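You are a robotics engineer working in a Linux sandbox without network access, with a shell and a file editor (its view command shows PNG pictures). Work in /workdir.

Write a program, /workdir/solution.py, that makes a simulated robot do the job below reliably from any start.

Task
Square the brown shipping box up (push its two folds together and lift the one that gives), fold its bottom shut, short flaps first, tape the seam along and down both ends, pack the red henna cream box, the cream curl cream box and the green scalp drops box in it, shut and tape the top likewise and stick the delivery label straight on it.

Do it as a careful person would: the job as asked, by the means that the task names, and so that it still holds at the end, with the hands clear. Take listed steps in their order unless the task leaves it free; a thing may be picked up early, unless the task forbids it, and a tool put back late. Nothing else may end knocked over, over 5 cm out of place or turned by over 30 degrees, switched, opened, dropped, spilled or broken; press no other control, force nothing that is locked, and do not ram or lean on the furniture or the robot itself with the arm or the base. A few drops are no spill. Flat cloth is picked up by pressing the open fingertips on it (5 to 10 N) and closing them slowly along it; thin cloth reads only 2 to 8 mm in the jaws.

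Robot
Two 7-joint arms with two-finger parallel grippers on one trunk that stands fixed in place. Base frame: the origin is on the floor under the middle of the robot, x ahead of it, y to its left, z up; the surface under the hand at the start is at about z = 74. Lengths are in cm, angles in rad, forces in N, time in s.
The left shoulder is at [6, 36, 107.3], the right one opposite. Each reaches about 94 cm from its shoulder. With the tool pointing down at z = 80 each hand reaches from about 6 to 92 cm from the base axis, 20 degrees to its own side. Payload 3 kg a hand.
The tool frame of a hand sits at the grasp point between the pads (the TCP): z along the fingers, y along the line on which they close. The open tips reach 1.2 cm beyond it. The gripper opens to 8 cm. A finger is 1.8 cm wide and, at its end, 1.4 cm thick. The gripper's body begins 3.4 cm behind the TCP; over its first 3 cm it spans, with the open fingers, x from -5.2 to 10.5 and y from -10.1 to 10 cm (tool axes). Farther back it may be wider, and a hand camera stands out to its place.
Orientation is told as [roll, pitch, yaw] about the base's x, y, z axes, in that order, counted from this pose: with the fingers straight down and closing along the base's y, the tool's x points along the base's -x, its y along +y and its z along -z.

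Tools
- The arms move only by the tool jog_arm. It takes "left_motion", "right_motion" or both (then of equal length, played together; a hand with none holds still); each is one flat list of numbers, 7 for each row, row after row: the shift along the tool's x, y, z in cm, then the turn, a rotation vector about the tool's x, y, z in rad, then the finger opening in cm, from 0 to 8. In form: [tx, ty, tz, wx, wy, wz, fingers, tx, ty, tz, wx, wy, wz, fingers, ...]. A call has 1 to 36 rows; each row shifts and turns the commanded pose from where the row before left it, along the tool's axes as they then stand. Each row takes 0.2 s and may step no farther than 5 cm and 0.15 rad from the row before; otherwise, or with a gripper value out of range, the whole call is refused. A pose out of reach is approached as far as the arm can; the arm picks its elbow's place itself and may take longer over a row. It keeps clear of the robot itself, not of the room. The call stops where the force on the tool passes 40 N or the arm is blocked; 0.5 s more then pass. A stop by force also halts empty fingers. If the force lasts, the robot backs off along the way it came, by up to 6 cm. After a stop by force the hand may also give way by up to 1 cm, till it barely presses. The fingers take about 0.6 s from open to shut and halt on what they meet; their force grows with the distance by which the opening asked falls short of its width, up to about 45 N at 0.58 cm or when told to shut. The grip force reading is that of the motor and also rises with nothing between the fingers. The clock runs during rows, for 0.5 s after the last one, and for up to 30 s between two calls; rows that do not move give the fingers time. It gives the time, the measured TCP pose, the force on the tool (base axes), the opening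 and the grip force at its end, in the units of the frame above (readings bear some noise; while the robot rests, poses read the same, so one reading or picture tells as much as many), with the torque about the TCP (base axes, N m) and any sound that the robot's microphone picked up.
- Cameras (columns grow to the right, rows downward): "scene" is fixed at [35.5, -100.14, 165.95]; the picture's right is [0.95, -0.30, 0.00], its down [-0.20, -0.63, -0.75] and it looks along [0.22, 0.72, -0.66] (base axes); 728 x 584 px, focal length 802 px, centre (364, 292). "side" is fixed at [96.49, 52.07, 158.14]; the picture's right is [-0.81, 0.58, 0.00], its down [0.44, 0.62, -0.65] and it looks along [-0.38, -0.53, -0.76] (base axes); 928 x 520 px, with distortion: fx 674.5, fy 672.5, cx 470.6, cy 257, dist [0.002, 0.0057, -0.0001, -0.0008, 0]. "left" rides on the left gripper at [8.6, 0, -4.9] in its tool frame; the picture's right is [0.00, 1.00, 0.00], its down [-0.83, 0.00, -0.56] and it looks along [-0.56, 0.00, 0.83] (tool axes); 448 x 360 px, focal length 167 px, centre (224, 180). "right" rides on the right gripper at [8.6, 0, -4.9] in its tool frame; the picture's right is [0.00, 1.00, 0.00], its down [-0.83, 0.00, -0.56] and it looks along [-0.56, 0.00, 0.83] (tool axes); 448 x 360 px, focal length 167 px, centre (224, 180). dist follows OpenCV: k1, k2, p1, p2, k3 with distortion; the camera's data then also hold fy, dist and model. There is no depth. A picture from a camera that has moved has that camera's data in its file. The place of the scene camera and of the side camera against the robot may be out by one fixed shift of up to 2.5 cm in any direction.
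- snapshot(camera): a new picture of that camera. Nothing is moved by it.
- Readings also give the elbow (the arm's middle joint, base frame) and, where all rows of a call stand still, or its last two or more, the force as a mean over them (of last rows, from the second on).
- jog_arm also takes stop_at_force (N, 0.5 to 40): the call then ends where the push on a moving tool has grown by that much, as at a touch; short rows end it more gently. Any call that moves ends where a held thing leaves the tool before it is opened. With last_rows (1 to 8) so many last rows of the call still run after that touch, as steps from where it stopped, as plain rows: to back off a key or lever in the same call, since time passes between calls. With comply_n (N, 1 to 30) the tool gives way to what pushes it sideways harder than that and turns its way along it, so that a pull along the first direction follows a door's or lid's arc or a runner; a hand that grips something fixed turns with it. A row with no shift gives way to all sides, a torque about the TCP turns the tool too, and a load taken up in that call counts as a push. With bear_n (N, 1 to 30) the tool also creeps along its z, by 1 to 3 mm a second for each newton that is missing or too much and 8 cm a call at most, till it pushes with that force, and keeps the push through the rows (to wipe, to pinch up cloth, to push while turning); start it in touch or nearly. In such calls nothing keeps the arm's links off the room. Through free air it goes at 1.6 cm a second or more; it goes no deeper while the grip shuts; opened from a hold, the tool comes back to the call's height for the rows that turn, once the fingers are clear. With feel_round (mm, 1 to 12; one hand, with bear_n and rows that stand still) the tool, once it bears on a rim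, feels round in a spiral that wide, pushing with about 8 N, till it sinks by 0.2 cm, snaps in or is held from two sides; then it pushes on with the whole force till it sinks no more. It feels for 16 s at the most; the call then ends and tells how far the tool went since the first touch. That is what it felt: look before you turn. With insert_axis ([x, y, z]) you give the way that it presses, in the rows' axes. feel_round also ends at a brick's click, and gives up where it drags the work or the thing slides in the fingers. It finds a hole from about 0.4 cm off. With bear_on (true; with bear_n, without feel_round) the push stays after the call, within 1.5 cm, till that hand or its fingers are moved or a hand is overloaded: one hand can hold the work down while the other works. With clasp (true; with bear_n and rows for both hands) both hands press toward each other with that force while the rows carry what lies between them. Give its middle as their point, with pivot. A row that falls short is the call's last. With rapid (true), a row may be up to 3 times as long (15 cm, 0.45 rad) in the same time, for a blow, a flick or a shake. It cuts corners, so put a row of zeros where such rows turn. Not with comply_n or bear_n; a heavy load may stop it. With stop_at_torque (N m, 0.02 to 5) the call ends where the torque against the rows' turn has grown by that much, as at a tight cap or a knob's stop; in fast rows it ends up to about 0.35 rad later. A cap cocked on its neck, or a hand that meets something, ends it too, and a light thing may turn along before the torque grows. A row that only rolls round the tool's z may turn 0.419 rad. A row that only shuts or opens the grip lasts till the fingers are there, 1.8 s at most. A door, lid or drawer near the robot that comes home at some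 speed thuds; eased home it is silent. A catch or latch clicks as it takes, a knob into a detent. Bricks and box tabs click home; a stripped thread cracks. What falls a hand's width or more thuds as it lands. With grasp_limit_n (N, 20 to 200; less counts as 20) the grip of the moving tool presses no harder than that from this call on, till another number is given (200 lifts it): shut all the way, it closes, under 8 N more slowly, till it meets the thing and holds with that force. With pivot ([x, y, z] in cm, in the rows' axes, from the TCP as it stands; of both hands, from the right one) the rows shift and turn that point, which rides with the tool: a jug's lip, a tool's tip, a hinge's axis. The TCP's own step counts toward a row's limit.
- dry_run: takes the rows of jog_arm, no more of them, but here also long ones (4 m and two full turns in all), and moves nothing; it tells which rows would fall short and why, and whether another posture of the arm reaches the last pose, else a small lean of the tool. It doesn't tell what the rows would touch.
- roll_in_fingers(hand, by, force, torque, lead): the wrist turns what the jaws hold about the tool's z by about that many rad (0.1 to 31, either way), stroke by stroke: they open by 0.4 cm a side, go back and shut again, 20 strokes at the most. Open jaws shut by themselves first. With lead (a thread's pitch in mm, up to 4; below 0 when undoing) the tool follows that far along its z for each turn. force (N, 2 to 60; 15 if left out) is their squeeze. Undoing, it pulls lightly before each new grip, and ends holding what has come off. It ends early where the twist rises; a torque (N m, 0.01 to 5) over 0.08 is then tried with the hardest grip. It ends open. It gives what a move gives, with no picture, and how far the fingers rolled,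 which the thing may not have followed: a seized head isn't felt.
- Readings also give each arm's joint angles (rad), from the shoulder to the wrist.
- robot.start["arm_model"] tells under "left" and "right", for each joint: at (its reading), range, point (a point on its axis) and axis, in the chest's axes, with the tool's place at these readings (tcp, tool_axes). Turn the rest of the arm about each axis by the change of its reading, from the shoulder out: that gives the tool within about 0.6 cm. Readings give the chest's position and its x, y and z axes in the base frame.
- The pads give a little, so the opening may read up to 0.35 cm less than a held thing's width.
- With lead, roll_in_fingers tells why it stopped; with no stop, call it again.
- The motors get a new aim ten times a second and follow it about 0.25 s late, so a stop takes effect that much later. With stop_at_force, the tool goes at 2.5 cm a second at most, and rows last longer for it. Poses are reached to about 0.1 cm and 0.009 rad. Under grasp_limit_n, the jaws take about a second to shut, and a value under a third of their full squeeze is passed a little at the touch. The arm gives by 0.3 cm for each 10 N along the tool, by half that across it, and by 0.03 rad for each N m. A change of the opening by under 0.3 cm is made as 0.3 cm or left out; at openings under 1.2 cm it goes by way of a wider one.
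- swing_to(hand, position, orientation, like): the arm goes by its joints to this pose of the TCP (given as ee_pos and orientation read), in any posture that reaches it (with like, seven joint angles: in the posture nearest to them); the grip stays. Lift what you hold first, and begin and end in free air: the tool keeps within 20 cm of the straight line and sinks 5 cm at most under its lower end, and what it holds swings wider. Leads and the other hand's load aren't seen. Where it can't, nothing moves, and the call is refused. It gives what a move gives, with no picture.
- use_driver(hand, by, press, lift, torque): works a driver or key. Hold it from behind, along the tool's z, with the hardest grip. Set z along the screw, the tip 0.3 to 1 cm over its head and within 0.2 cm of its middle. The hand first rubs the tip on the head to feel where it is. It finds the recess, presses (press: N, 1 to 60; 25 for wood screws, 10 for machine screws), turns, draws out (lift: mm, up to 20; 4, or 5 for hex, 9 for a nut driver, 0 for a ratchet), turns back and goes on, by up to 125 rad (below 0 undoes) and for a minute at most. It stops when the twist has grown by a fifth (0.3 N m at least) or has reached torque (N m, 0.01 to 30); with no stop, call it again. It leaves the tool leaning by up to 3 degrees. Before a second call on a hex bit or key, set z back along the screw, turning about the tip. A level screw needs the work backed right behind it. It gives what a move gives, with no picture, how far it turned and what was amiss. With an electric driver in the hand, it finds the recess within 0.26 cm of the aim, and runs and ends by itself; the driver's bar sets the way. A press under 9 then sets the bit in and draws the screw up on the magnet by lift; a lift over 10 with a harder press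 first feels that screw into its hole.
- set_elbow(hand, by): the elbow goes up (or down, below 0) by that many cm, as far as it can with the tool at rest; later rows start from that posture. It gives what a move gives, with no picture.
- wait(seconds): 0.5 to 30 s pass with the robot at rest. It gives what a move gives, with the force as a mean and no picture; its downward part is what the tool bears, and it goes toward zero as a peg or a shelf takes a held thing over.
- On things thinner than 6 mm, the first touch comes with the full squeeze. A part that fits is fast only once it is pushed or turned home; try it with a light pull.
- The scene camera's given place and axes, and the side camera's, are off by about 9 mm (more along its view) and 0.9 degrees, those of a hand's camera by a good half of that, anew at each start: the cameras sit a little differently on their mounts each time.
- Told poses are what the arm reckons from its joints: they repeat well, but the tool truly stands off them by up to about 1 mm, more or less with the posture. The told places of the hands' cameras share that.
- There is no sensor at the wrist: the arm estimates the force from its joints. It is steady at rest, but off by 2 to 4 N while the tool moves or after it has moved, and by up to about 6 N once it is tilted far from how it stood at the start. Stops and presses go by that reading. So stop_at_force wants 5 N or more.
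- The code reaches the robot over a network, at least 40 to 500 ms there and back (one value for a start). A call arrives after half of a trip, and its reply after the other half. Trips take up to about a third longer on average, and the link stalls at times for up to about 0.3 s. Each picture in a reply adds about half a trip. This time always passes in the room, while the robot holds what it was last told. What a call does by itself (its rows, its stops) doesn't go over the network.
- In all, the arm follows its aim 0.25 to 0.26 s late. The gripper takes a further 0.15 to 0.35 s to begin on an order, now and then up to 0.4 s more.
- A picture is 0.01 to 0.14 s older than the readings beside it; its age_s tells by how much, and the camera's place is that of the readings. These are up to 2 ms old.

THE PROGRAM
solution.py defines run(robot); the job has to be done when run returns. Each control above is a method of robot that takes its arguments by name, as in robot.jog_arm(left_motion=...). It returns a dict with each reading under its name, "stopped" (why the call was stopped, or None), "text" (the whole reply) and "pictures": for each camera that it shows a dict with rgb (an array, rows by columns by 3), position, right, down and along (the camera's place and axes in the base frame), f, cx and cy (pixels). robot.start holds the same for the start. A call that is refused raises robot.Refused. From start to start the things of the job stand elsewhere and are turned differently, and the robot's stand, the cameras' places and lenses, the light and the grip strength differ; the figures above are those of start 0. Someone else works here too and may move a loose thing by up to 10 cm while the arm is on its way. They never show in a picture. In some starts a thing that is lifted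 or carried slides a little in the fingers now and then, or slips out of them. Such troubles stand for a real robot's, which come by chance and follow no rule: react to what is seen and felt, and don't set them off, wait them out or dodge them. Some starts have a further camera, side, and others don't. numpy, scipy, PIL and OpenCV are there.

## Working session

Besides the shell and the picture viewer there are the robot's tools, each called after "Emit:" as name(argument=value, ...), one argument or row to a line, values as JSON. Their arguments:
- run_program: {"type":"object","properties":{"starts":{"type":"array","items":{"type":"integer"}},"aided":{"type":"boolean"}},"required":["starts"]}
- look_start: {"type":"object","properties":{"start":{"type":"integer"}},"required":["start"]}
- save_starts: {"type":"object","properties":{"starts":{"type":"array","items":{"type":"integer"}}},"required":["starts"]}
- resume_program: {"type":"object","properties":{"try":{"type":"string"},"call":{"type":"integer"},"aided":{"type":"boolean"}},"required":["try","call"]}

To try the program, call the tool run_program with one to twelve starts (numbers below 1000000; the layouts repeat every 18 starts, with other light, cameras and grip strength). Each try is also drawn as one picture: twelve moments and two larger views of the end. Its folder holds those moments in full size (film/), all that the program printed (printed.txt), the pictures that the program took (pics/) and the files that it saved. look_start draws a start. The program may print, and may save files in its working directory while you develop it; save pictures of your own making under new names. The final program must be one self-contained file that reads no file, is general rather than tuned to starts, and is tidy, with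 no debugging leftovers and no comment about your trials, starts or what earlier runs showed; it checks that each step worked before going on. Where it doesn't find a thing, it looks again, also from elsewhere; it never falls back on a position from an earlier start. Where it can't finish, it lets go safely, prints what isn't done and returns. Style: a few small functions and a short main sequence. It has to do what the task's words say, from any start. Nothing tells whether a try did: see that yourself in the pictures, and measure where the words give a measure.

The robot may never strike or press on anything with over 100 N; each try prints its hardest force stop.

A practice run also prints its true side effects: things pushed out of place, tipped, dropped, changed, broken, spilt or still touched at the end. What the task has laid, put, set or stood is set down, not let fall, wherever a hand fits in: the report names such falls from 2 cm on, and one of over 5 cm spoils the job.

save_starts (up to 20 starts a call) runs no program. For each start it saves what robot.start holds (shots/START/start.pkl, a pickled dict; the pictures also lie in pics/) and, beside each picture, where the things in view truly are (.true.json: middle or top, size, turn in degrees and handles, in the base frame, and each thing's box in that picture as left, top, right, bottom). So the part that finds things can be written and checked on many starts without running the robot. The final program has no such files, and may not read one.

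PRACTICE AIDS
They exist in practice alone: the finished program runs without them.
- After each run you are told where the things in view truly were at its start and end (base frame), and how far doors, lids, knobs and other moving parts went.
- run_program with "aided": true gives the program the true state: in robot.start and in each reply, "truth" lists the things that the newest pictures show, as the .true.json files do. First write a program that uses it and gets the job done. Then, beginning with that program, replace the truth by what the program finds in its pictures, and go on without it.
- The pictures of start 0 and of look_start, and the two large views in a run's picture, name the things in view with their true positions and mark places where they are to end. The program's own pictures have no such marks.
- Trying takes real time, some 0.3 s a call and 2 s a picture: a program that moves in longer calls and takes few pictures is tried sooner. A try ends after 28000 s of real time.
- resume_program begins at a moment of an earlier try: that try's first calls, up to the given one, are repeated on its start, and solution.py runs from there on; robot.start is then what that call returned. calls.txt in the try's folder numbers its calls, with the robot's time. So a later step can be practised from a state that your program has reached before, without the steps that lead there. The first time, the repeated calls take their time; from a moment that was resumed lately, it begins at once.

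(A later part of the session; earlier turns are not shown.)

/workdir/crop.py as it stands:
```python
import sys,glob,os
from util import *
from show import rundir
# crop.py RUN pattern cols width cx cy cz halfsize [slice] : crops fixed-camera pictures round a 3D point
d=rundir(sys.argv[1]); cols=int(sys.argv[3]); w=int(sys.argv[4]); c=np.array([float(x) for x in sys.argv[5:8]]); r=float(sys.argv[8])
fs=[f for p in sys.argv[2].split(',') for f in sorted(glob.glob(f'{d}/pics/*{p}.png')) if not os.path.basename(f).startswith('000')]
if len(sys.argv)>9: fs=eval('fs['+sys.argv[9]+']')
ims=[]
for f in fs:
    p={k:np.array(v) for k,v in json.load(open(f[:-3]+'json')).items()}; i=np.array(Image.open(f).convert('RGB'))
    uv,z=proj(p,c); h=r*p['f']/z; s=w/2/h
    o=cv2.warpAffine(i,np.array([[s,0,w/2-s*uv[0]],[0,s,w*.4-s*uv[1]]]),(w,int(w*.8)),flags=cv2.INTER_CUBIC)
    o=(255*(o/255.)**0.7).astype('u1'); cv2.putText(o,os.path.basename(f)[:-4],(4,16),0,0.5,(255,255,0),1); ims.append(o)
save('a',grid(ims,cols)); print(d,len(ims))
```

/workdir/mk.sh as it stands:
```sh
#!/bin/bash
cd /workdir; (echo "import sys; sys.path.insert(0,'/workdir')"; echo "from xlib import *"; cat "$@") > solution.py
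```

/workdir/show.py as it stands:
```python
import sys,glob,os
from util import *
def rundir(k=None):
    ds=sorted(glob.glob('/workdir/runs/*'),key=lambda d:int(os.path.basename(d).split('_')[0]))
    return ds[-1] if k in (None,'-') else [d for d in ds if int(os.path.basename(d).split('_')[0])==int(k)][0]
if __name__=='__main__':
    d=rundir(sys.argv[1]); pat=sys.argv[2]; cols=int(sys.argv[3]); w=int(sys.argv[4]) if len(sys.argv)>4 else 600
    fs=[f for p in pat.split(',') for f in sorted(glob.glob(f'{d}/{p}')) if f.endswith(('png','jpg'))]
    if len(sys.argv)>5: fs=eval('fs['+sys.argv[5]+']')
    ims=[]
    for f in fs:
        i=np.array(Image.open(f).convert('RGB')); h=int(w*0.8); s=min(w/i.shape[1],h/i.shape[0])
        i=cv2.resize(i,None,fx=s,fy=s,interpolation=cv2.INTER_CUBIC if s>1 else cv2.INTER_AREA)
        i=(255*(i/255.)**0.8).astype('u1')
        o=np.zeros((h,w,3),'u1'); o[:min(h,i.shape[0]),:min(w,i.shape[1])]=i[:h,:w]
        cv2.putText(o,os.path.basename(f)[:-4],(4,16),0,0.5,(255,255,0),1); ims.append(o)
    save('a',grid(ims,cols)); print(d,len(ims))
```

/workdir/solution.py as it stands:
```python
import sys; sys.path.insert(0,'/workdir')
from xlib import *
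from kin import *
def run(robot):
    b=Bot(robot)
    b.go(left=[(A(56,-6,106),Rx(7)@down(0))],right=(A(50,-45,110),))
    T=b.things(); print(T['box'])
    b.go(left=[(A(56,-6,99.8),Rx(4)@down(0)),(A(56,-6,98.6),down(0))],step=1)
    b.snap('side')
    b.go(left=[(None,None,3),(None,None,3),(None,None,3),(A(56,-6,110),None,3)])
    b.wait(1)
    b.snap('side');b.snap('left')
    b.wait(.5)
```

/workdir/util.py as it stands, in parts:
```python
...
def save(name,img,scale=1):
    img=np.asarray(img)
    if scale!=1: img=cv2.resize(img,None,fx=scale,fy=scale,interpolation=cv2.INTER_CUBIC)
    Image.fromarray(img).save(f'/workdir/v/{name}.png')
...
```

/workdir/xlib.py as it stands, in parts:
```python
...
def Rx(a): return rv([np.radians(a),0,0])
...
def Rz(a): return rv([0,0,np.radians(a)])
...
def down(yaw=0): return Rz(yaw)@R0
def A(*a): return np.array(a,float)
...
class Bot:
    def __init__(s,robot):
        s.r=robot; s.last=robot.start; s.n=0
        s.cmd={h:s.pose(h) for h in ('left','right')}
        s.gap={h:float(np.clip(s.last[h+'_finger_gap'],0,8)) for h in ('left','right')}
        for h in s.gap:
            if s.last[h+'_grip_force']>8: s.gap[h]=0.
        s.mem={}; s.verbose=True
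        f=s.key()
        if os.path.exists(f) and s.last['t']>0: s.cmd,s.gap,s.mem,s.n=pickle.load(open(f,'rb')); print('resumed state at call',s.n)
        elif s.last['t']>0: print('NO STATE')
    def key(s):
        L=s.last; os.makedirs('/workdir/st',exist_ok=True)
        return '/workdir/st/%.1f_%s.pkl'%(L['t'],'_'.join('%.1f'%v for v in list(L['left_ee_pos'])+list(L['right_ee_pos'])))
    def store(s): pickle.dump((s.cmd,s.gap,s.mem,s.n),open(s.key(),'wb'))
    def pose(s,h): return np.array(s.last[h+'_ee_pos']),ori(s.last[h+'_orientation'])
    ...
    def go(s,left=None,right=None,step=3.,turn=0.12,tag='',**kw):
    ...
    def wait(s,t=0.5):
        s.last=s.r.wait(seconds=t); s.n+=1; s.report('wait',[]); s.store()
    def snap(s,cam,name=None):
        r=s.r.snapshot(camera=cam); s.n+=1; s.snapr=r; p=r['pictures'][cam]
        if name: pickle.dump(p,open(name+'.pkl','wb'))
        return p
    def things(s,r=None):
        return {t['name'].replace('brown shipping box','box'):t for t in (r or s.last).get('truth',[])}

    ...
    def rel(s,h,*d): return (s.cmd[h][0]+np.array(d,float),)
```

```bash
cd /workdir; tail -14 runs/013_start5/calls.txt; echo; tail -10 runs/014_start5/calls.txt; ls -t st | head -12; python3 show.py 14 'pics/*side.png,pics/*left.png' 2 700 -2:
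```

```text
19 43.6 s jog_arm
20 46.8 s jog_arm
21 50.6 s wait
22 54.2 s jog_arm
23 57.6 s swing_to
24 60.2 s jog_arm
25 61.8 s jog_arm
26 63.1 s wait
27 63.4 s snapshot
28 66.1 s jog_arm
29 66.4 s snapshot
30 68.8 s jog_arm
31 69.1 s snapshot
32 70.5 s wait

31 69.1 s snapshot
32 70.5 s wait
33 74.2 s jog_arm
34 76.9 s jog_arm
35 77.2 s snapshot
36 80.5 s jog_arm
37 82.2 s wait
38 82.5 s snapshot
39 83.0 s snapshot
40 84.5 s wait
84.5_56.0_-6.0_110.0_50.1_-44.9_110.1.pkl
82.2_56.0_-6.0_110.0_50.1_-44.9_110.1.pkl
80.5_56.0_-6.0_110.0_50.1_-44.9_110.1.pkl
76.9_56.0_-5.9_99.2_50.1_-44.9_110.1.pkl
74.2_56.0_-6.0_106.0_50.1_-44.9_110.1.pkl
70.5_47.0_-11.0_106.0_54.9_-40.0_108.0.pkl
68.8_47.0_-11.0_106.0_54.9_-40.0_108.0.pkl
66.1_46.9_-11.1_106.0_55.0_-40.0_108.0.pkl
63.1_49.7_-12.3_91.8_55.0_-40.0_108.0.pkl
61.8_49.7_-12.3_91.8_55.0_-40.0_108.0.pkl
60.2_49.7_-12.2_91.9_55.0_-40.0_108.0.pkl
57.6_40.0_-5.0_104.0_54.9_-40.0_108.0.pkl
/workdir/runs/014_start5 2
```

View /workdir/v/a.png

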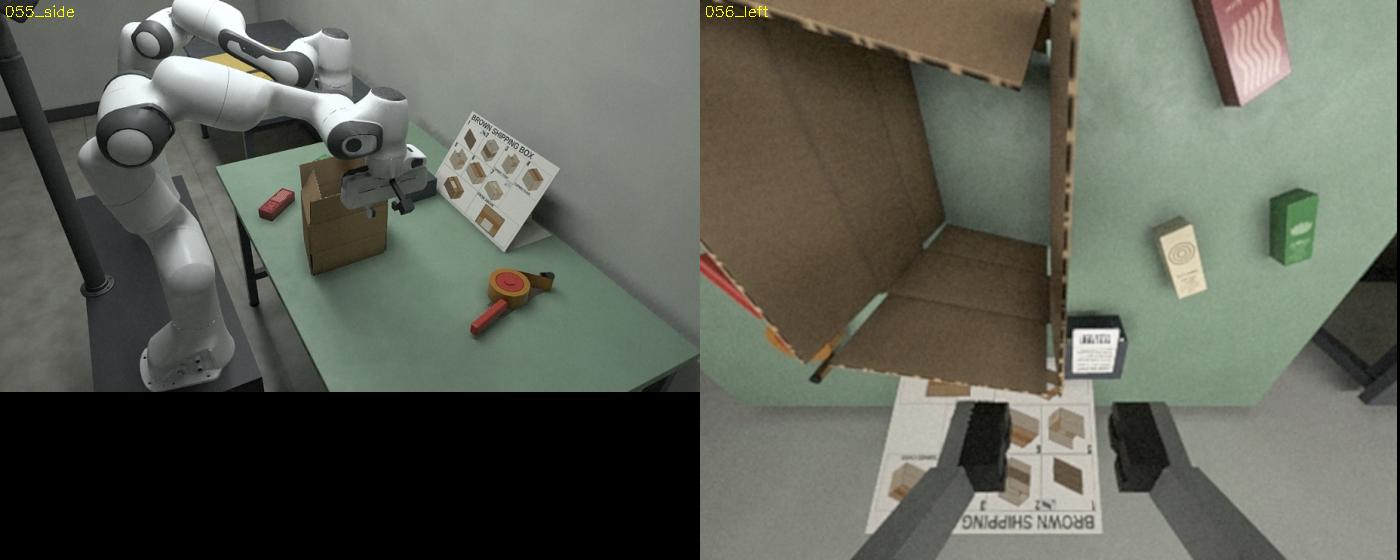

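```bash
cd /workdir; python3 - <<'E'
s=open('xlib.py').read()
s=s.replace("""        f=s.key()
        if os.path.exists(f) and s.last['t']>0:""","""        f=s.find()
        if f and s.last['t']>0:""")
s=s.replace("    def store(s)","""    def find(s):
        v=lambda f:np.array([float(x) for x in os.path.basename(f)[:-4].split('_')])
        k=v(s.key()); c=['/workdir/st/'+f for f in os.listdir('/workdir/st') if np.abs(v(f)-k)[1:].max()<0.25 and abs(v(f)[0]-k[0])<0.7]
        return min(c,key=lambda f:(round(abs(v(f)[0]-k[0])/0.25),-os.path.getmtime(f))) if c else None
    def store(s)""")
open('xlib.py','w').write(s)
E
cat > e1.py <<'E'
from kin import *
def run(robot):
    b=Bot(robot); b.n=40
    b.go(left=[(A(52.5,-17,110),down(-90),0),(A(52.5,-17,98),)],right=(A(45,-52,110),))
    for z in (96,94,92,91,90,89.6):
        b.go(left=(A(52.5,-17,z),),step=1)
    b.snap('side'); b.wait(2)
    b.go(left=(A(52.5,-17,104),),step=2); b.wait(2)
    b.snap('left')
E
./mk.sh e1.py
```

```text
(no output)
```

Emit:
resume_program(
  try="014_start5",
  call=40,
  aided=true,
)

```text
start 5: the program ran to its end; ended at 105 s after 12 calls; force stops 0; side effects: none; picture: runs/015_start5/film.png
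truly, at the start (base frame, cm): brown shipping box middle [61.1, -17.3, 74.2], turned -90.0 degrees; red henna cream box middle [50.0, 9.5, 75.8], turned 6.0 degrees; brown shipping box inside top [56.6, -17.3, 82.8], turned -90.0 degrees; cream curl cream box middle [69.6, 15.2, 75.9], turned 118.0 degrees; green scalp drops box middle [64.3, 30.7, 75.8], turned 115.0 degrees; delivery label middle [85.9, 1.9, 81.5], turned -88.0 degrees; brown shipping box left bottom flap middle [52.0, -13.9, 74.9], turned to 0.0 degrees (shut 90.0, open 0.0); brown shipping box front bottom flap middle [51.7, -17.4, 74.2], turned to 0.0 degrees (shut 90.0, open 0.0); brown shipping box left wall middle [61.0, -13.8, 74.9], turned to 2.0 degrees (shut 90.0, open 0.0); brown shipping box back bottom flap middle [51.8, -34.4, 75.2], turned to 0.0 degrees (shut 90.0, open 0.0); brown shipping box left top flap middle [70.0, -13.7, 74.9], turned to 0.0 degrees (shut 90.0, open 0.0); brown shipping box back wall middle [61.2, -34.3, 75.2], turned to 178.0 degrees (shut 90.0, open 0.0); brown shipping box front top flap middle [70.5, -17.2, 74.2], turned to 0.0 degrees (shut 90.0, open 0.0); brown shipping box right bottom flap middle [52.2, -37.9, 74.5], turned to -0.0 degrees (shut 90.0, open 0.0); brown shipping box right wall middle [61.2, -37.8, 74.5], turned to 2.0 degrees (shut 90.0, open 0.0); brown shipping box back top flap middle [70.6, -34.2, 75.2], turned to 0.0 degrees (shut 90.0, open 0.0)
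truly, at the end (base frame, cm): brown shipping box middle [49.7, -23.5, 87.6], turned -6.0 degrees; red henna cream box middle [41.7, 13.4, 75.8], turned -53.0 degrees; brown shipping box inside top [50.6, -14.8, 92.1], turned -6.0 degrees; cream curl cream box middle [69.6, 15.2, 75.9], turned 118.0 degrees; green scalp drops box middle [64.3, 30.7, 75.8], turned 115.0 degrees; delivery label middle [85.9, 1.9, 81.5], turned -88.0 degrees; brown shipping box front bottom flap middle [49.6, -23.6, 97.0], turned to -1.8 degrees (shut 90.0, open 0.0); brown shipping box back bottom flap middle [52.8, -5.9, 97.0], turned to -6.5 degrees (shut 90.0, open 0.0); brown shipping box right bottom flap middle [63.4, -16.2, 96.6], turned to -1.3 degrees (shut 90.0, open 0.0); brown shipping box left bottom flap middle [42.3, -14.2, 95.1], turned to 49.2 degrees (shut 90.0, open 0.0); brown shipping box back wall middle [52.7, -6.4, 87.6], turned to 94.4 degrees (shut 90.0, open 0.0); brown shipping box right wall middle [63.3, -16.2, 87.6], turned to 85.6 degrees (shut 90.0, open 0.0); brown shipping box left wall middle [39.1, -13.6, 87.6], turned to 85.6 degrees (shut 90.0, open 0.0); brown shipping box front top flap middle [49.7, -23.4, 78.3], turned to 1.0 degrees (shut 90.0, open 0.0); brown shipping box right top flap middle [63.3, -16.2, 78.7], turned to 0.0 degrees (shut 90.0, open 0.0); brown shipping box back top flap middle [52.7, -6.4, 78.3], turned to 0.2 degrees (shut 90.0, open 0.0)
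truly, parts that move: brown shipping box left bottom flap turns from 90 (shut) to 0 (open) degrees: 0 at the start, 0 to 77.2 on the way, 49.2 at the end; brown shipping box front bottom flap turns from 90 (shut) to 0 (open) degrees: 0 at the start, -8 to 0 on the way, -1.8 at the end; brown shipping box left wall turns from 90 (shut) to 0 (open) degrees: 2 at the start, 2 to 86.3 on the way, 85.6 at the end; brown shipping box back bottom flap turns from 90 (shut) to 0 (open) degrees: 0 at the start, -12.3 to 0 on the way, -6.5 at the end; brown shipping box left top flap turns from 90 (shut) to 0 (open) degrees: 0 at the start, 0 to 0 on the way, -0 at the end; brown shipping box back wall turns from 90 (shut) to 0 (open) degrees: 178 at the start, 93.7 to 178 on the way, 94.4 at the end; brown shipping box front top flap turns from 90 (shut) to 0 (open) degrees: 0 at the start, 0 to 1.9 on the way, 1 at the end; brown shipping box right bottom flap turns from 90 (shut) to 0 (open) degrees: -0 at the start, -11.5 to 0.5 on the way, -1.3 at the end
resumed state at call 8
#41  |l 52.5,-16.9,98.0 e 0,0.1,0 a0 F -1,-0,0 g0.0 |r 45.0,-51.9,110.1 e 0,0.1,0.1 a0 F 1,1,-0 g5.0  || W=76 bb=-4 fb=-6 ft=2 lb=29 B 51.8,-22.9,87.6 y0 t90
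#42  |l 52.6,-17.0,96.3 e 0.1,0,0.3 a1 F 1,-0,7 g0.0  || W=76 bb=-4 fb=-6 ft=2 lb=30 B 51.8,-22.8,87.7 y0 t90
#43  |l 52.6,-17.0,94.7 e 0.1,0,0.7 a1 F 2,2,12 g0.0  || W=82 bb=-6 fb=-7 ft=2 lb=52 B 50.3,-23.8,88.7 y-6 t91
#44  |l 52.6,-17.1,92.4 e 0.1,-0.1,0.4 a1 F 2,-0,10 g0.0  || W=85 bb=-10 fb=-6 lb=66 rb=-6 B 48.8,-23.9,87.7 y-8 t90
#45  |l 52.7,-17.0,92.0 e 0.2,0,1.0 a1 F 3,-0,17 g0.0  || W=85 bb=-10 fb=-7 lb=70 rb=-8 B 48.8,-23.8,87.6 y-8 t90
#46  |l 52.8,-17.1,91.2 e 0.2,-0.1,1.2 a0 F 0,0,22 g0.0  || W=86 bb=-12 fb=-8 lb=76 rb=-11 B 48.8,-23.9,87.6 y-8 t90
#47  |l 52.7,-17.1,91.1 e 0.2,-0.1,1.5 a0 F -2,1,26 g0.0  || W=86 bb=-12 fb=-8 ft=2 lb=76 rb=-11 B 48.8,-24.0,87.6 y-8 t90
#49 wait  || W=86 bb=-12 fb=-8 ft=2 lb=77 rb=-12 B 48.8,-24.0,87.6 y-8 t90
#50  |l 52.5,-17.0,104.0 e 0,0,0 a0 F 0,-1,1 g0.0  || W=86 bb=-6 fb=-2 lb=49 B 49.7,-23.5,87.6 y-6 t90
#51 wait  || W=86 bb=-6 fb=-2 lb=49 B 49.7,-23.5,87.6 y-6 t90
```

```bash
cd /workdir; python3 crop.py 15 side 1 700 50 -15 92 22; cp v/a.png v/b.png; python3 show.py 15 'pics/*left.png' 1 700 -1:; python3 -c "
from util import *
save('a',np.hstack([np.array(Image.open('v/b.png')),np.array(Image.open('v/a.png'))]))"
```

```text
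/workdir/runs/015_start5 1
/workdir/runs/015_start5 1
```

View /workdir/v/a.png

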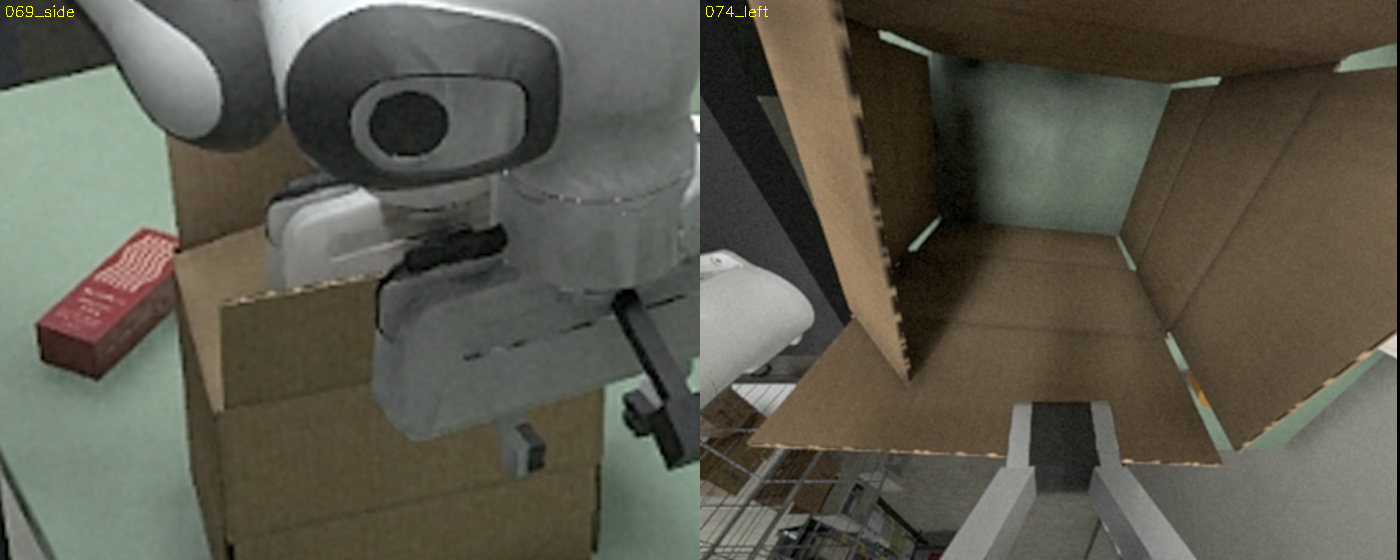

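```bash
cd /workdir; cat > e1.py <<'E'
from kin import *
def run(robot):
    b=Bot(robot); b.n=51
    def P(u,v,z):
        T=b.things(); w=A(*T['box left wall']['centre']); y=T['box']['yaw']
        return A(w[0],w[1],z)+Rz(y)@A(u,v,0),down(y-90)
    b.go(left=[(A(52,-17,106),),P(4.5,-2.8,105),P(4.5,-2.8,99)],right=(A(45,-58,115),))
    for u,z in ((5.5,97),(6,95.5),(6,94.2),(6,93.2),(5.5,92.2),(5,91.2),(4.5,90.2)):
        b.go(left=P(u,-2.8,z),step=1)
        if b.last['left_force'][2]>14: break
    b.snap('side'); b.wait(2)
    b.go(left=P(5,-2.8,104),step=2); b.wait(2)
E
./mk.sh e1.py
```

```text
(no output)
```

Emit:
resume_program(
  try="015_start5",
  call=51,
  aided=true,
)

```text
start 5: the program ran to its end; ended at 123 s after 12 calls; force stops 0; side effects: none; picture: runs/016_start5/film.png
truly, at the start (base frame, cm): brown shipping box middle [61.1, -17.3, 74.2], turned -90.0 degrees; red henna cream box middle [50.0, 9.5, 75.8], turned 6.0 degrees; brown shipping box inside top [56.6, -17.3, 82.8], turned -90.0 degrees; cream curl cream box middle [69.6, 15.2, 75.9], turned 118.0 degrees; green scalp drops box middle [64.3, 30.7, 75.8], turned 115.0 degrees; delivery label middle [85.9, 1.9, 81.5], turned -88.0 degrees; brown shipping box left bottom flap middle [52.0, -13.9, 74.9], turned to 0.0 degrees (shut 90.0, open 0.0); brown shipping box front bottom flap middle [51.7, -17.4, 74.2], turned to 0.0 degrees (shut 90.0, open 0.0); brown shipping box left wall middle [61.0, -13.8, 74.9], turned to 2.0 degrees (shut 90.0, open 0.0); brown shipping box back bottom flap middle [51.8, -34.4, 75.2], turned to 0.0 degrees (shut 90.0, open 0.0); brown shipping box left top flap middle [70.0, -13.7, 74.9], turned to 0.0 degrees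 (shut 90.0, open 0.0); brown shipping box back wall middle [61.2, -34.3, 75.2], turned to 178.0 degrees (shut 90.0, open 0.0); brown shipping box front top flap middle [70.5, -17.2, 74.2], turned to 0.0 degrees (shut 90.0, open 0.0); brown shipping box right bottom flap middle [52.2, -37.9, 74.5], turned to -0.0 degrees (shut 90.0, open 0.0); brown shipping box right wall middle [61.2, -37.8, 74.5], turned to 2.0 degrees (shut 90.0, open 0.0); brown shipping box back top flap middle [70.6, -34.2, 75.2], turned to 0.0 degrees (shut 90.0, open 0.0)
truly, at the end (base frame, cm): brown shipping box middle [44.3, -24.5, 87.6], turned -17.0 degrees; red henna cream box middle [41.7, 13.4, 75.8], turned -53.0 degrees; brown shipping box inside top [46.8, -16.2, 92.1], turned -17.0 degrees; cream curl cream box middle [69.6, 15.2, 75.9], turned 118.0 degrees; green scalp drops box middle [64.3, 30.7, 75.8], turned 115.0 degrees; delivery label middle [85.9, 1.9, 81.5], turned -88.0 degrees; brown shipping box front bottom flap middle [44.3, -24.6, 97.0], turned to -1.3 degrees (shut 90.0, open 0.0); brown shipping box left bottom flap middle [39.5, -14.2, 92.0], turned to 94.2 degrees (shut 90.0, open 0.0); brown shipping box back bottom flap middle [50.1, -7.6, 97.0], turned to -6.5 degrees (shut 90.0, open 0.0); brown shipping box left wall middle [35.4, -12.8, 87.6], turned to 87.7 degrees (shut 90.0, open 0.0); brown shipping box right bottom flap middle [58.9, -19.8, 96.6], turned to -1.3 degrees (shut 90.0, open 0.0); brown shipping box back wall middle [49.9, -8.1, 87.6], turned to 92.3 degrees (shut 90.0, open 0.0); brown shipping box right wall middle [58.8, -19.8, 87.6], turned to 87.7 degrees (shut 90.0, open 0.0); brown shipping box left top flap middle [35.4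, -12.8, 78.7], turned to -0.0 degrees (shut 90.0, open 0.0); brown shipping box front top flap middle [44.3, -24.4, 78.3], turned to 1.3 degrees (shut 90.0, open 0.0); brown shipping box back top flap middle [49.9, -8.1, 78.3], turned to 0.5 degrees (shut 90.0, open 0.0)
truly, parts that move: brown shipping box left bottom flap turns from 90 (shut) to 0 (open) degrees: 0 at the start, 0 to 127.9 on the way, 94.2 at the end; brown shipping box front bottom flap turns from 90 (shut) to 0 (open) degrees: 0 at the start, -8 to 0 on the way, -1.3 at the end; brown shipping box left wall turns from 90 (shut) to 0 (open) degrees: 2 at the start, 2 to 87.7 on the way, 87.7 at the end; brown shipping box back bottom flap turns from 90 (shut) to 0 (open) degrees: 0 at the start, -12.3 to 0 on the way, -6.5 at the end; brown shipping box left top flap turns from 90 (shut) to 0 (open) degrees: 0 at the start, 0 to 0 on the way, -0 at the end; brown shipping box back wall turns from 90 (shut) to 0 (open) degrees: 178 at the start, 92.3 to 178 on the way, 92.3 at the end; brown shipping box front top flap turns from 90 (shut) to 0 (open) degrees: 0 at the start, 0 to 1.9 on the way, 1.3 at the end; brown shipping box right bottom flap turns from 90 (shut) to 0 (open) degrees: -0 at the start, -11.5 to 0.5 on the way, -1.3 at the end
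resumed state at call 51
#52  |l 43.2,-16.8,99.0 e -0.1,0.1,0 a0 F -1,-2,1 g0.0 |r 45.0,-57.9,115.1 e 0,0.1,0.1 a0 F 0,1,-0 g5.0  || W=86 bb=-6 fb=-2 lb=50 B 49.7,-23.5,87.6 y-6 t90
#53  |l 44.3,-17.0,97.2 e 0,0,0.2 a1 F -0,-0,3 g0.0  || W=86 bb=-6 fb=-4 lb=64 B 49.6,-23.4,87.6 y-6 t90
#54  |l 44.7,-17.0,95.7 e 0,0,0.2 a1 F -1,0,6 g0.0  || W=87 bb=-6 fb=-3 lb=75 B 49.5,-23.6,87.6 y-6 t90
#55  |l 44.6,-17.1,94.5 e 0.1,0,0.3 a1 F 1,0,6 g0.0  || W=88 bb=-6 fb=-2 ft=2 lb=84 B 49.3,-23.8,87.6 y-6 t90
#56  |l 44.3,-17.2,93.5 e 0.1,0,0.3 a0 F 3,-1,5 g0.0  || W=88 bb=-6 ft=2 lb=92 B 48.9,-23.9,87.6 y-7 t90
#57  |l 43.3,-17.3,92.5 e 0.1,0,0.3 a0 F -0,-2,6 g0.0  || W=88 bb=-6 lb=103 B 47.7,-24.2,87.6 y-9 t90
#58  |l 42.0,-17.3,91.5 e 0.1,0,0.3 a0 F 1,-2,7 g0.0  || W=88 bb=-6 lb=114 B 46.2,-24.6,87.6 y-13 t90
#59  |l 40.5,-17.1,90.5 e 0.2,0,0.3 a0 F 1,-1,5 g0.0  || W=87 bb=-6 lb=127 B 44.8,-24.7,87.6 y-16 t90
#61 wait  || W=87 bb=-6 lb=128 B 44.8,-24.7,87.6 y-16 t90
#62  |l 39.9,-17.2,103.9 e 0,0,-0.1 a0 F -1,-2,0 g0.0  || W=88 bb=-6 lb=94 B 44.3,-24.5,87.6 y-17 t90
#63 wait  || W=88 bb=-6 lb=94 B 44.3,-24.5,87.6 y-17 t90
```

```bash
cd /workdir
cat > boxlib.py <<'E'
from kin import *
class BF:
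    """standing box frame from truth: x along the length, z up, origin at the centre of the upper rim"""
    def __init__(s,b,yaw0=0):
        T=b.things(); s.T=T
        l,r=A(*T['box left wall']['centre']),A(*T['box right wall']['centre']); c=(l+r)/2; d=r-l
        y=np.degrees(np.arctan2(d[1],d[0])); s.yaw=(y-yaw0+90)%180-90+yaw0; s.c=c+A(0,0,5.05); s.R=Rz(s.yaw)
    def __call__(s,x,y,z,R=None,g=None): return (s.c+s.R@A(x,y,z),None if R is None else s.R@R,g)
E
cat > e1.py <<'E'
from boxlib import *
def run(robot):
    b=Bot(robot); b.n=63
    B=BF(b)
    b.go(left=[B(0,9,17,down(0),4),B(0,9,7,down(0),4)]); b.go(left=(None,None,0)); b.wait()
    b.go(left=b.rel('left',0,0,3))
    B.c=A(57,-6,92.7); B.yaw=-25; B.R=Rz(-25)
    b.go(left=[B(0,9,10,down(0)),B(0,9,7,down(0))]); b.go(left=[(None,None,4)]*3+[B(0,9,17),(A(45,25,112),down(0))])
    B=BF(b); print(B.c,B.yaw)
    R=down(90)
    b.go(right=[B(15,-10,18,R,0),B(15,2.8,18,R),B(14.5,2.8,9)])
    for d,h in ((0.5,7),(2.5,5.3),(4.5,3.2),(5.9,1.2),(6.5,0)):
        b.go(right=B(12-d+1.4,2.8,h+1.2),step=1)
    for d,h in ((4.2,-0.6),(4,-1.8),(3.6,-2.9)):
        b.go(right=B(12-d-1.4,2.8,h+1.2),step=1)
    b.go(right=[B(7,2.8,14),B(3,-16,14)])
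    B=BF(b); print(B.c,B.yaw)
    RL,RR=Rx(-25)@down(-90),Rx(25)@down(90)
    b.go(left=[B(0,14,16,RL,0),B(0,12,9)],right=[B(0,-14,16,RR,0),B(0,-12,9)])
    for d,h in ((0.5,7),(2.5,5.3),(4,3),(4.6,1.5),(4.8,0.6)):
        b.go(left=B(0,8.5-d+.9,h+1.2),right=B(0,-8.5+d-.9,h+1.2),step=1)
    b.snap('side'); b.wait(2)
    b.go(left=[B(0,7,8),B(0,14,16)],right=[B(0,-7,8),B(0,-14,16)]); b.wait(2)
E
./mk.sh e1.py
```

```text
(no output)
```

Emit:
resume_program(
  try="016_start5",
  call=63,
  aided=true,
)

```text
start 5: the program crashed; ended at 138 s after 6 calls; force stops 0; side effects: none; picture: runs/017_start5/film.png
truly, at the start (base frame, cm): brown shipping box middle [61.1, -17.3, 74.2], turned -90.0 degrees; red henna cream box middle [50.0, 9.5, 75.8], turned 6.0 degrees; brown shipping box inside top [56.6, -17.3, 82.8], turned -90.0 degrees; cream curl cream box middle [69.6, 15.2, 75.9], turned 118.0 degrees; green scalp drops box middle [64.3, 30.7, 75.8], turned 115.0 degrees; delivery label middle [85.9, 1.9, 81.5], turned -88.0 degrees; brown shipping box left bottom flap middle [52.0, -13.9, 74.9], turned to 0.0 degrees (shut 90.0, open 0.0); brown shipping box front bottom flap middle [51.7, -17.4, 74.2], turned to 0.0 degrees (shut 90.0, open 0.0); brown shipping box left wall middle [61.0, -13.8, 74.9], turned to 2.0 degrees (shut 90.0, open 0.0); brown shipping box back bottom flap middle [51.8, -34.4, 75.2], turned to 0.0 degrees (shut 90.0, open 0.0); brown shipping box left top flap middle [70.0, -13.7, 74.9], turned to 0.0 degrees (shut 90.0, open 0.0); brown shipping box back wall middle [61.2, -34.3, 75.2], turned to 178.0 degrees (shut 90.0, open 0.0); brown shipping box front top flap middle [70.5, -17.2, 74.2],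 turned to 0.0 degrees (shut 90.0, open 0.0); brown shipping box right bottom flap middle [52.2, -37.9, 74.5], turned to -0.0 degrees (shut 90.0, open 0.0); brown shipping box right wall middle [61.2, -37.8, 74.5], turned to 2.0 degrees (shut 90.0, open 0.0); brown shipping box back top flap middle [70.6, -34.2, 75.2], turned to 0.0 degrees (shut 90.0, open 0.0)
truly, at the end (base frame, cm): brown shipping box middle [53.3, -13.3, 87.6], turned -25.0 degrees; red henna cream box middle [41.7, 13.4, 75.8], turned -53.0 degrees; brown shipping box inside top [56.9, -5.5, 92.1], turned -25.0 degrees; delivery label middle [85.9, 1.9, 81.5], turned -88.0 degrees; brown shipping box back bottom flap middle [61.2, 2.4, 97.0], turned to -3.6 degrees (shut 90.0, open 0.0); brown shipping box left bottom flap middle [50.0, -2.5, 92.7], turned to 85.5 degrees (shut 90.0, open 0.0); brown shipping box left wall middle [46.1, -0.5, 87.6], turned to 87.7 degrees (shut 90.0, open 0.0); brown shipping box back wall middle [61.1, 2.2, 87.6], turned to 92.3 degrees (shut 90.0, open 0.0); brown shipping box left top flap middle [46.1, -0.5, 78.7], turned to -0.0 degrees (shut 90.0, open 0.0); brown shipping box front bottom flap middle [53.2, -13.4, 97.0], turned to -1.2 degrees (shut 90.0, open 0.0); brown shipping box back top flap middle [61.1, 2.1, 78.3], turned to 1.2 degrees (shut 90.0, open 0.0)
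truly, parts that move: brown shipping box left bottom flap turns from 90 (shut) to 0 (open) degrees: 0 at the start, 0 to 127.9 on the way, 85.5 at the end; brown shipping box front bottom flap turns from 90 (shut) to 0 (open) degrees: 0 at the start, -3.8 to 0 on the way, -1.2 at the end; brown shipping box left wall turns from 90 (shut) to 0 (open) degrees: 2 at the start, 2 to 87.7 on the way, 87.7 at the end; brown shipping box back bottom flap turns from 90 (shut) to 0 (open) degrees: 0 at the start, -8.6 to 0 on the way, -3.6 at the end; brown shipping box left top flap turns from 90 (shut) to 0 (open) degrees: 0 at the start, 0 to 0 on the way, -0 at the end; brown shipping box back wall turns from 90 (shut) to 0 (open) degrees: 178 at the start, 92.3 to 178 on the way, 92.3 at the end; brown shipping box front top flap turns from 90 (shut) to 0 (open) degrees: 0 at the start, 0 to 1.7 on the way, 1.3 at the end; brown shipping box right bottom flap turns from 90 (shut) to 0 (open) degrees: -0 at the start, -1.3 to -0 on the way, -1.3 at the end
resumed state at call 63
#64  |l 49.7,-7.7,99.6 e 0,0,-0.1 a0 F 1,1,2 g4.0  || W=88 bb=-6 lb=94 B 44.3,-24.5,87.6 y-17 t90
#65  |l 49.6,-7.7,99.6 e 0,0,-0.1 a0 F 1,1,1 g0.3  || W=88 lb=94 B 44.4,-24.2,87.6 y-16 t90
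#66 wait  || W=88 lb=94 B 44.4,-24.2,87.6 y-16 t90
#67  |l 49.6,-7.7,102.5 e 0,0,-0.1 a0 F -0,-2,-1 g0.3  || W=88 bb=-9 lb=94 B 44.7,-23.2,88.0 y-16 t81
#68  |l 60.8,2.2,99.8 e 0,0.1,0 a0 F -2,1,1 g0.3  || W=88 lb=94 B 53.3,-13.4,87.7 y-25 t90
#69  |l 45.0,25.0,112.0 e 0,0,0 a0 F 1,-0,1 g4.0  || W=88 bb=-4 lb=86 B 53.3,-13.3,87.6 y-25 t90
Traceback (most recent call last):
  File "solution.py", line 11, in run
    B=BF(b); print(B.c,B.yaw)
  File "/workdir/boxlib.py", line 6, in __init__
    l,r=A(*T['box left wall']['centre']),A(*T['box right wall']['centre']); c=(l+r)/2; d=r-l
                                            ~^^^^^^^^^^^^^^^^^^
KeyError: 'box right wall'
```

```bash
cd /workdir; cat > boxlib.py <<'E'
from kin import *
class BF:
    """standing box frame from truth: x along the length, z up, origin at the centre of the upper rim"""
    def __init__(s,b,yaw0=0):
        T=b.things(); s.T=T
        if 'box' not in T: b.snap('side'); T=b.things(b.snapr)
        t=T['box']; y=t['yaw']; f=A(*t['centre']); i=A(*T['box inside']['top']); n=Rz(y)@A(0,1,0); n*=np.sign((i-f)@n)
        s.yaw=(y-yaw0+90)%180-90+yaw0; s.c=f+n*8.65+A(0,0,5.05); s.R=Rz(s.yaw)
    def __call__(s,x,y,z,R=None,g=None): return (s.c+s.R@A(x,y,z),None if R is None else s.R@R,g)
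E
python3 - <<'E'
s=open('e1.py').read().split('\n')
s=s[:2]+['    b=Bot(robot)']+s[8:]
open('e1.py','w').write('\n'.join(s))
E
head -5 e1.py; ./mk.sh e1.py
```

```text
from boxlib import *
def run(robot):
    b=Bot(robot)
    B=BF(b); print(B.c,B.yaw)
    R=down(90)
```

Emit:
resume_program(
  try="017_start5",
  call=69,
  aided=true,
)

```text
start 5: the program crashed; ended at 151 s after 6 calls; force stops 1, the hardest at 44 N; side effects: order carton right bottom is still touched; picture: runs/018_start5/film.png
truly, at the start (base frame, cm): brown shipping box middle [61.1, -17.3, 74.2], turned -90.0 degrees; red henna cream box middle [50.0, 9.5, 75.8], turned 6.0 degrees; brown shipping box inside top [56.6, -17.3, 82.8], turned -90.0 degrees; cream curl cream box middle [69.6, 15.2, 75.9], turned 118.0 degrees; green scalp drops box middle [64.3, 30.7, 75.8], turned 115.0 degrees; delivery label middle [85.9, 1.9, 81.5], turned -88.0 degrees; brown shipping box left bottom flap middle [52.0, -13.9, 74.9], turned to 0.0 degrees (shut 90.0, open 0.0); brown shipping box front bottom flap middle [51.7, -17.4, 74.2], turned to 0.0 degrees (shut 90.0, open 0.0); brown shipping box left wall middle [61.0, -13.8, 74.9], turned to 2.0 degrees (shut 90.0, open 0.0); brown shipping box back bottom flap middle [51.8, -34.4, 75.2], turned to 0.0 degrees (shut 90.0, open 0.0); brown shipping box left top flap middle [70.0, -13.7, 74.9], turned to 0.0 degrees (shut 90.0, open 0.0); brown shipping box back wall middle [61.2, -34.3, 75.2], turned to 178.0 degrees (shut 90.0, open 0.0); brown shipping box front top flap middle [70.5, -17.2, 74.2], turned to 0.0 degrees (shut 90.0, open 0.0); brown shipping box right bottom flap middle [52.2, -37.9, 74.5],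 turned to -0.0 degrees (shut 90.0, open 0.0); brown shipping box right wall middle [61.2, -37.8, 74.5], turned to 2.0 degrees (shut 90.0, open 0.0); brown shipping box back top flap middle [70.6, -34.2, 75.2], turned to 0.0 degrees (shut 90.0, open 0.0)
truly, at the end (base frame, cm): brown shipping box middle [48.3, -10.9, 87.7], turned -20.0 degrees; red henna cream box middle [41.7, 13.4, 75.8], turned -53.0 degrees; cream curl cream box middle [69.6, 15.2, 75.9], turned 118.0 degrees; delivery label middle [85.9, 1.9, 81.5], turned -88.0 degrees; brown shipping box right bottom flap middle [62.0, -6.6, 96.5], turned to 16.2 degrees (shut 90.0, open 0.0); brown shipping box right wall middle [63.0, -7.0, 87.6], turned to 87.6 degrees (shut 90.0, open 0.0); brown shipping box back bottom flap middle [55.0, 5.4, 97.1], turned to -3.6 degrees (shut 90.0, open 0.0); brown shipping box front bottom flap middle [48.3, -11.0, 97.1], turned to -1.2 degrees (shut 90.0, open 0.0); brown shipping box back wall middle [54.9, 5.2, 87.7], turned to 92.4 degrees (shut 90.0, open 0.0); brown shipping box right top flap middle [63.0, -7.0, 78.6], turned to 0.1 degrees (shut 90.0, open 0.0); brown shipping box left bottom flap middle [44.1, -0.3, 92.9], turned to 83.4 degrees (shut 90.0, open 0.0); brown shipping box back top flap middle [54.8, 5.1, 78.3], turned to 1.5 degrees (shut 90.0, open 0.0); brown shipping box front top flap middle [48.2, -10.9, 78.3], turned to -0.2 degrees (shut 90.0, open 0.0); brown shipping box left wall middle [40.1, 1.3, 87.8], turned to 87.6 degrees (shut 90.0, open 0.0); label feeder middle [88.5, 2.0, 77.7], turned -88.0 degrees; brown shipping box left top flap middle [40.1, 1.4, 78.8], turned to -0.1 degrees (shut 90.0, open 0.0)
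truly, parts that move: brown shipping box left bottom flap turns from 90 (shut) to 0 (open) degrees: 0 at the start, 0 to 94.2 on the way, 83.4 at the end; brown shipping box front bottom flap turns from 90 (shut) to 0 (open) degrees: 0 at the start, -1.3 to 0 on the way, -1.2 at the end; brown shipping box left wall turns from 90 (shut) to 0 (open) degrees: 2 at the start, 2 to 87.7 on the way, 87.6 at the end; brown shipping box back bottom flap turns from 90 (shut) to 0 (open) degrees: 0 at the start, -8.6 to 0 on the way, -3.6 at the end; brown shipping box left top flap turns from 90 (shut) to 0 (open) degrees: 0 at the start, -0.1 to 0 on the way, -0.1 at the end; brown shipping box back wall turns from 90 (shut) to 0 (open) degrees: 178 at the start, 92.3 to 178 on the way, 92.4 at the end; brown shipping box front top flap turns from 90 (shut) to 0 (open) degrees: 0 at the start, -0.6 to 1.5 on the way, -0.2 at the end; brown shipping box right bottom flap turns from 90 (shut) to 0 (open) degrees: -0 at the start, -1.3 to 21 on the way, 16.2 at the end
resumed state at call 69
[56.95564796 -5.46043764 92.65      ] -25.0
#70  |r 71.4,-9.0,101.6 e 0.1,0,0 a0 F -0,1,-1 g0.0  || W=88 bb=-4 lb=86 B 53.3,-13.3,87.6 y-25 t90
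#71  |r 69.9,-8.4,100.8 e 0,0,0 a0 F 1,0,-0 g0.0  || W=88 bb=-4 lb=85 B 52.6,-13.1,87.6 y-24 t90
#72  |r 68.1,-7.5,99.2 e 0.1,0,0 a0 F 1,1,-0 g0.0  || W=88 bb=-4 lb=85 rb=2 B 50.5,-12.2,87.6 y-22 t90
#73  |r 66.3,-6.6,97.5 e 0.1,0.1,0.4 a0 F 1,0,8 g0.0  || W=88 bb=-4 lb=85 rb=5 B 48.9,-11.5,87.6 y-21 t90
#74  |r 65.2,-5.9,97.1 e 0.3,0.2,2.0 a1 F -1,0,34 g0.0  || W=88 bb=-4 bt=3 lb=85 rb=21 B 49.3,-11.4,87.9 y-21 t90
#75  |r 65.2,-5.7,97.2 e 0.8,0.2,3.4 a1 F -2,0,6 g0.0 stopped in row 2 (right hand): F passed its limit at 44 N (the readings are from after the stop) || W=88 bb=-4 bt=2 lb=83 rb=16 B 48.3,-10.8,87.7 y-20 t90
force stop
```

```bash
cd /workdir
cat > e1.py <<'E'
from boxlib import *
def run(robot):
    b=Bot(robot)
    B=BF(b); print(B.c,B.yaw)
    R=down(180)
    b.go(right=[B(15,-14,18,down(100),0),B(16,0,16,R),B(15,0,8.5)],left=[B(-18,10,16,down(0),0),B(-18,0,10),B(-15.6,0,1)])
    for d,h in ((0.5,7),(2.5,6.2),(4.5,5.2),(6,4.4),(7,4.2)):
        b.go(right=B(12-d+0.9,0,h+1.2),step=1)
    b.go(right=[B(8,0,13),B(7.3,2.6,13,down(90))],left=[B(-20,0,3),B(-22,14,16)]); b.wait()
    B=BF(b); print(B.c,B.yaw)
    b.go(right=B(7.3,2.6,9.5,down(90)))
    for d,h in ((4.7,5),(4.9,2.5),(5.5,0),(5.5,-1.6),(5,-2.9)):
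        b.go(right=B(12-d,2.6,h+1.2),step=1)
    b.go(right=[B(7,2.6,14),B(3,-16,14)])
    B=BF(b); print(B.c,B.yaw)
    RL,RR=Rx(-25)@down(-90),Rx(25)@down(90)
    b.go(left=[B(0,14,16,RL,0),B(0,12,9)],right=[B(0,-14,16,RR,0),B(0,-12,9)])
    for d,h in ((0.5,7),(2.5,5.3),(4,3),(4.6,1.5),(4.8,0.6)):
        b.go(left=B(0,8.5-d+.9,h+1.2),right=B(0,-8.5+d-.9,h+1.2),step=1)
    b.snap('side'); b.wait(2)
    b.go(left=[B(0,7,8),B(0,14,16)],right=[B(0,-7,8),B(0,-14,16)]); b.wait(2)
E
./mk.sh e1.py
```

```text
(no output)
```

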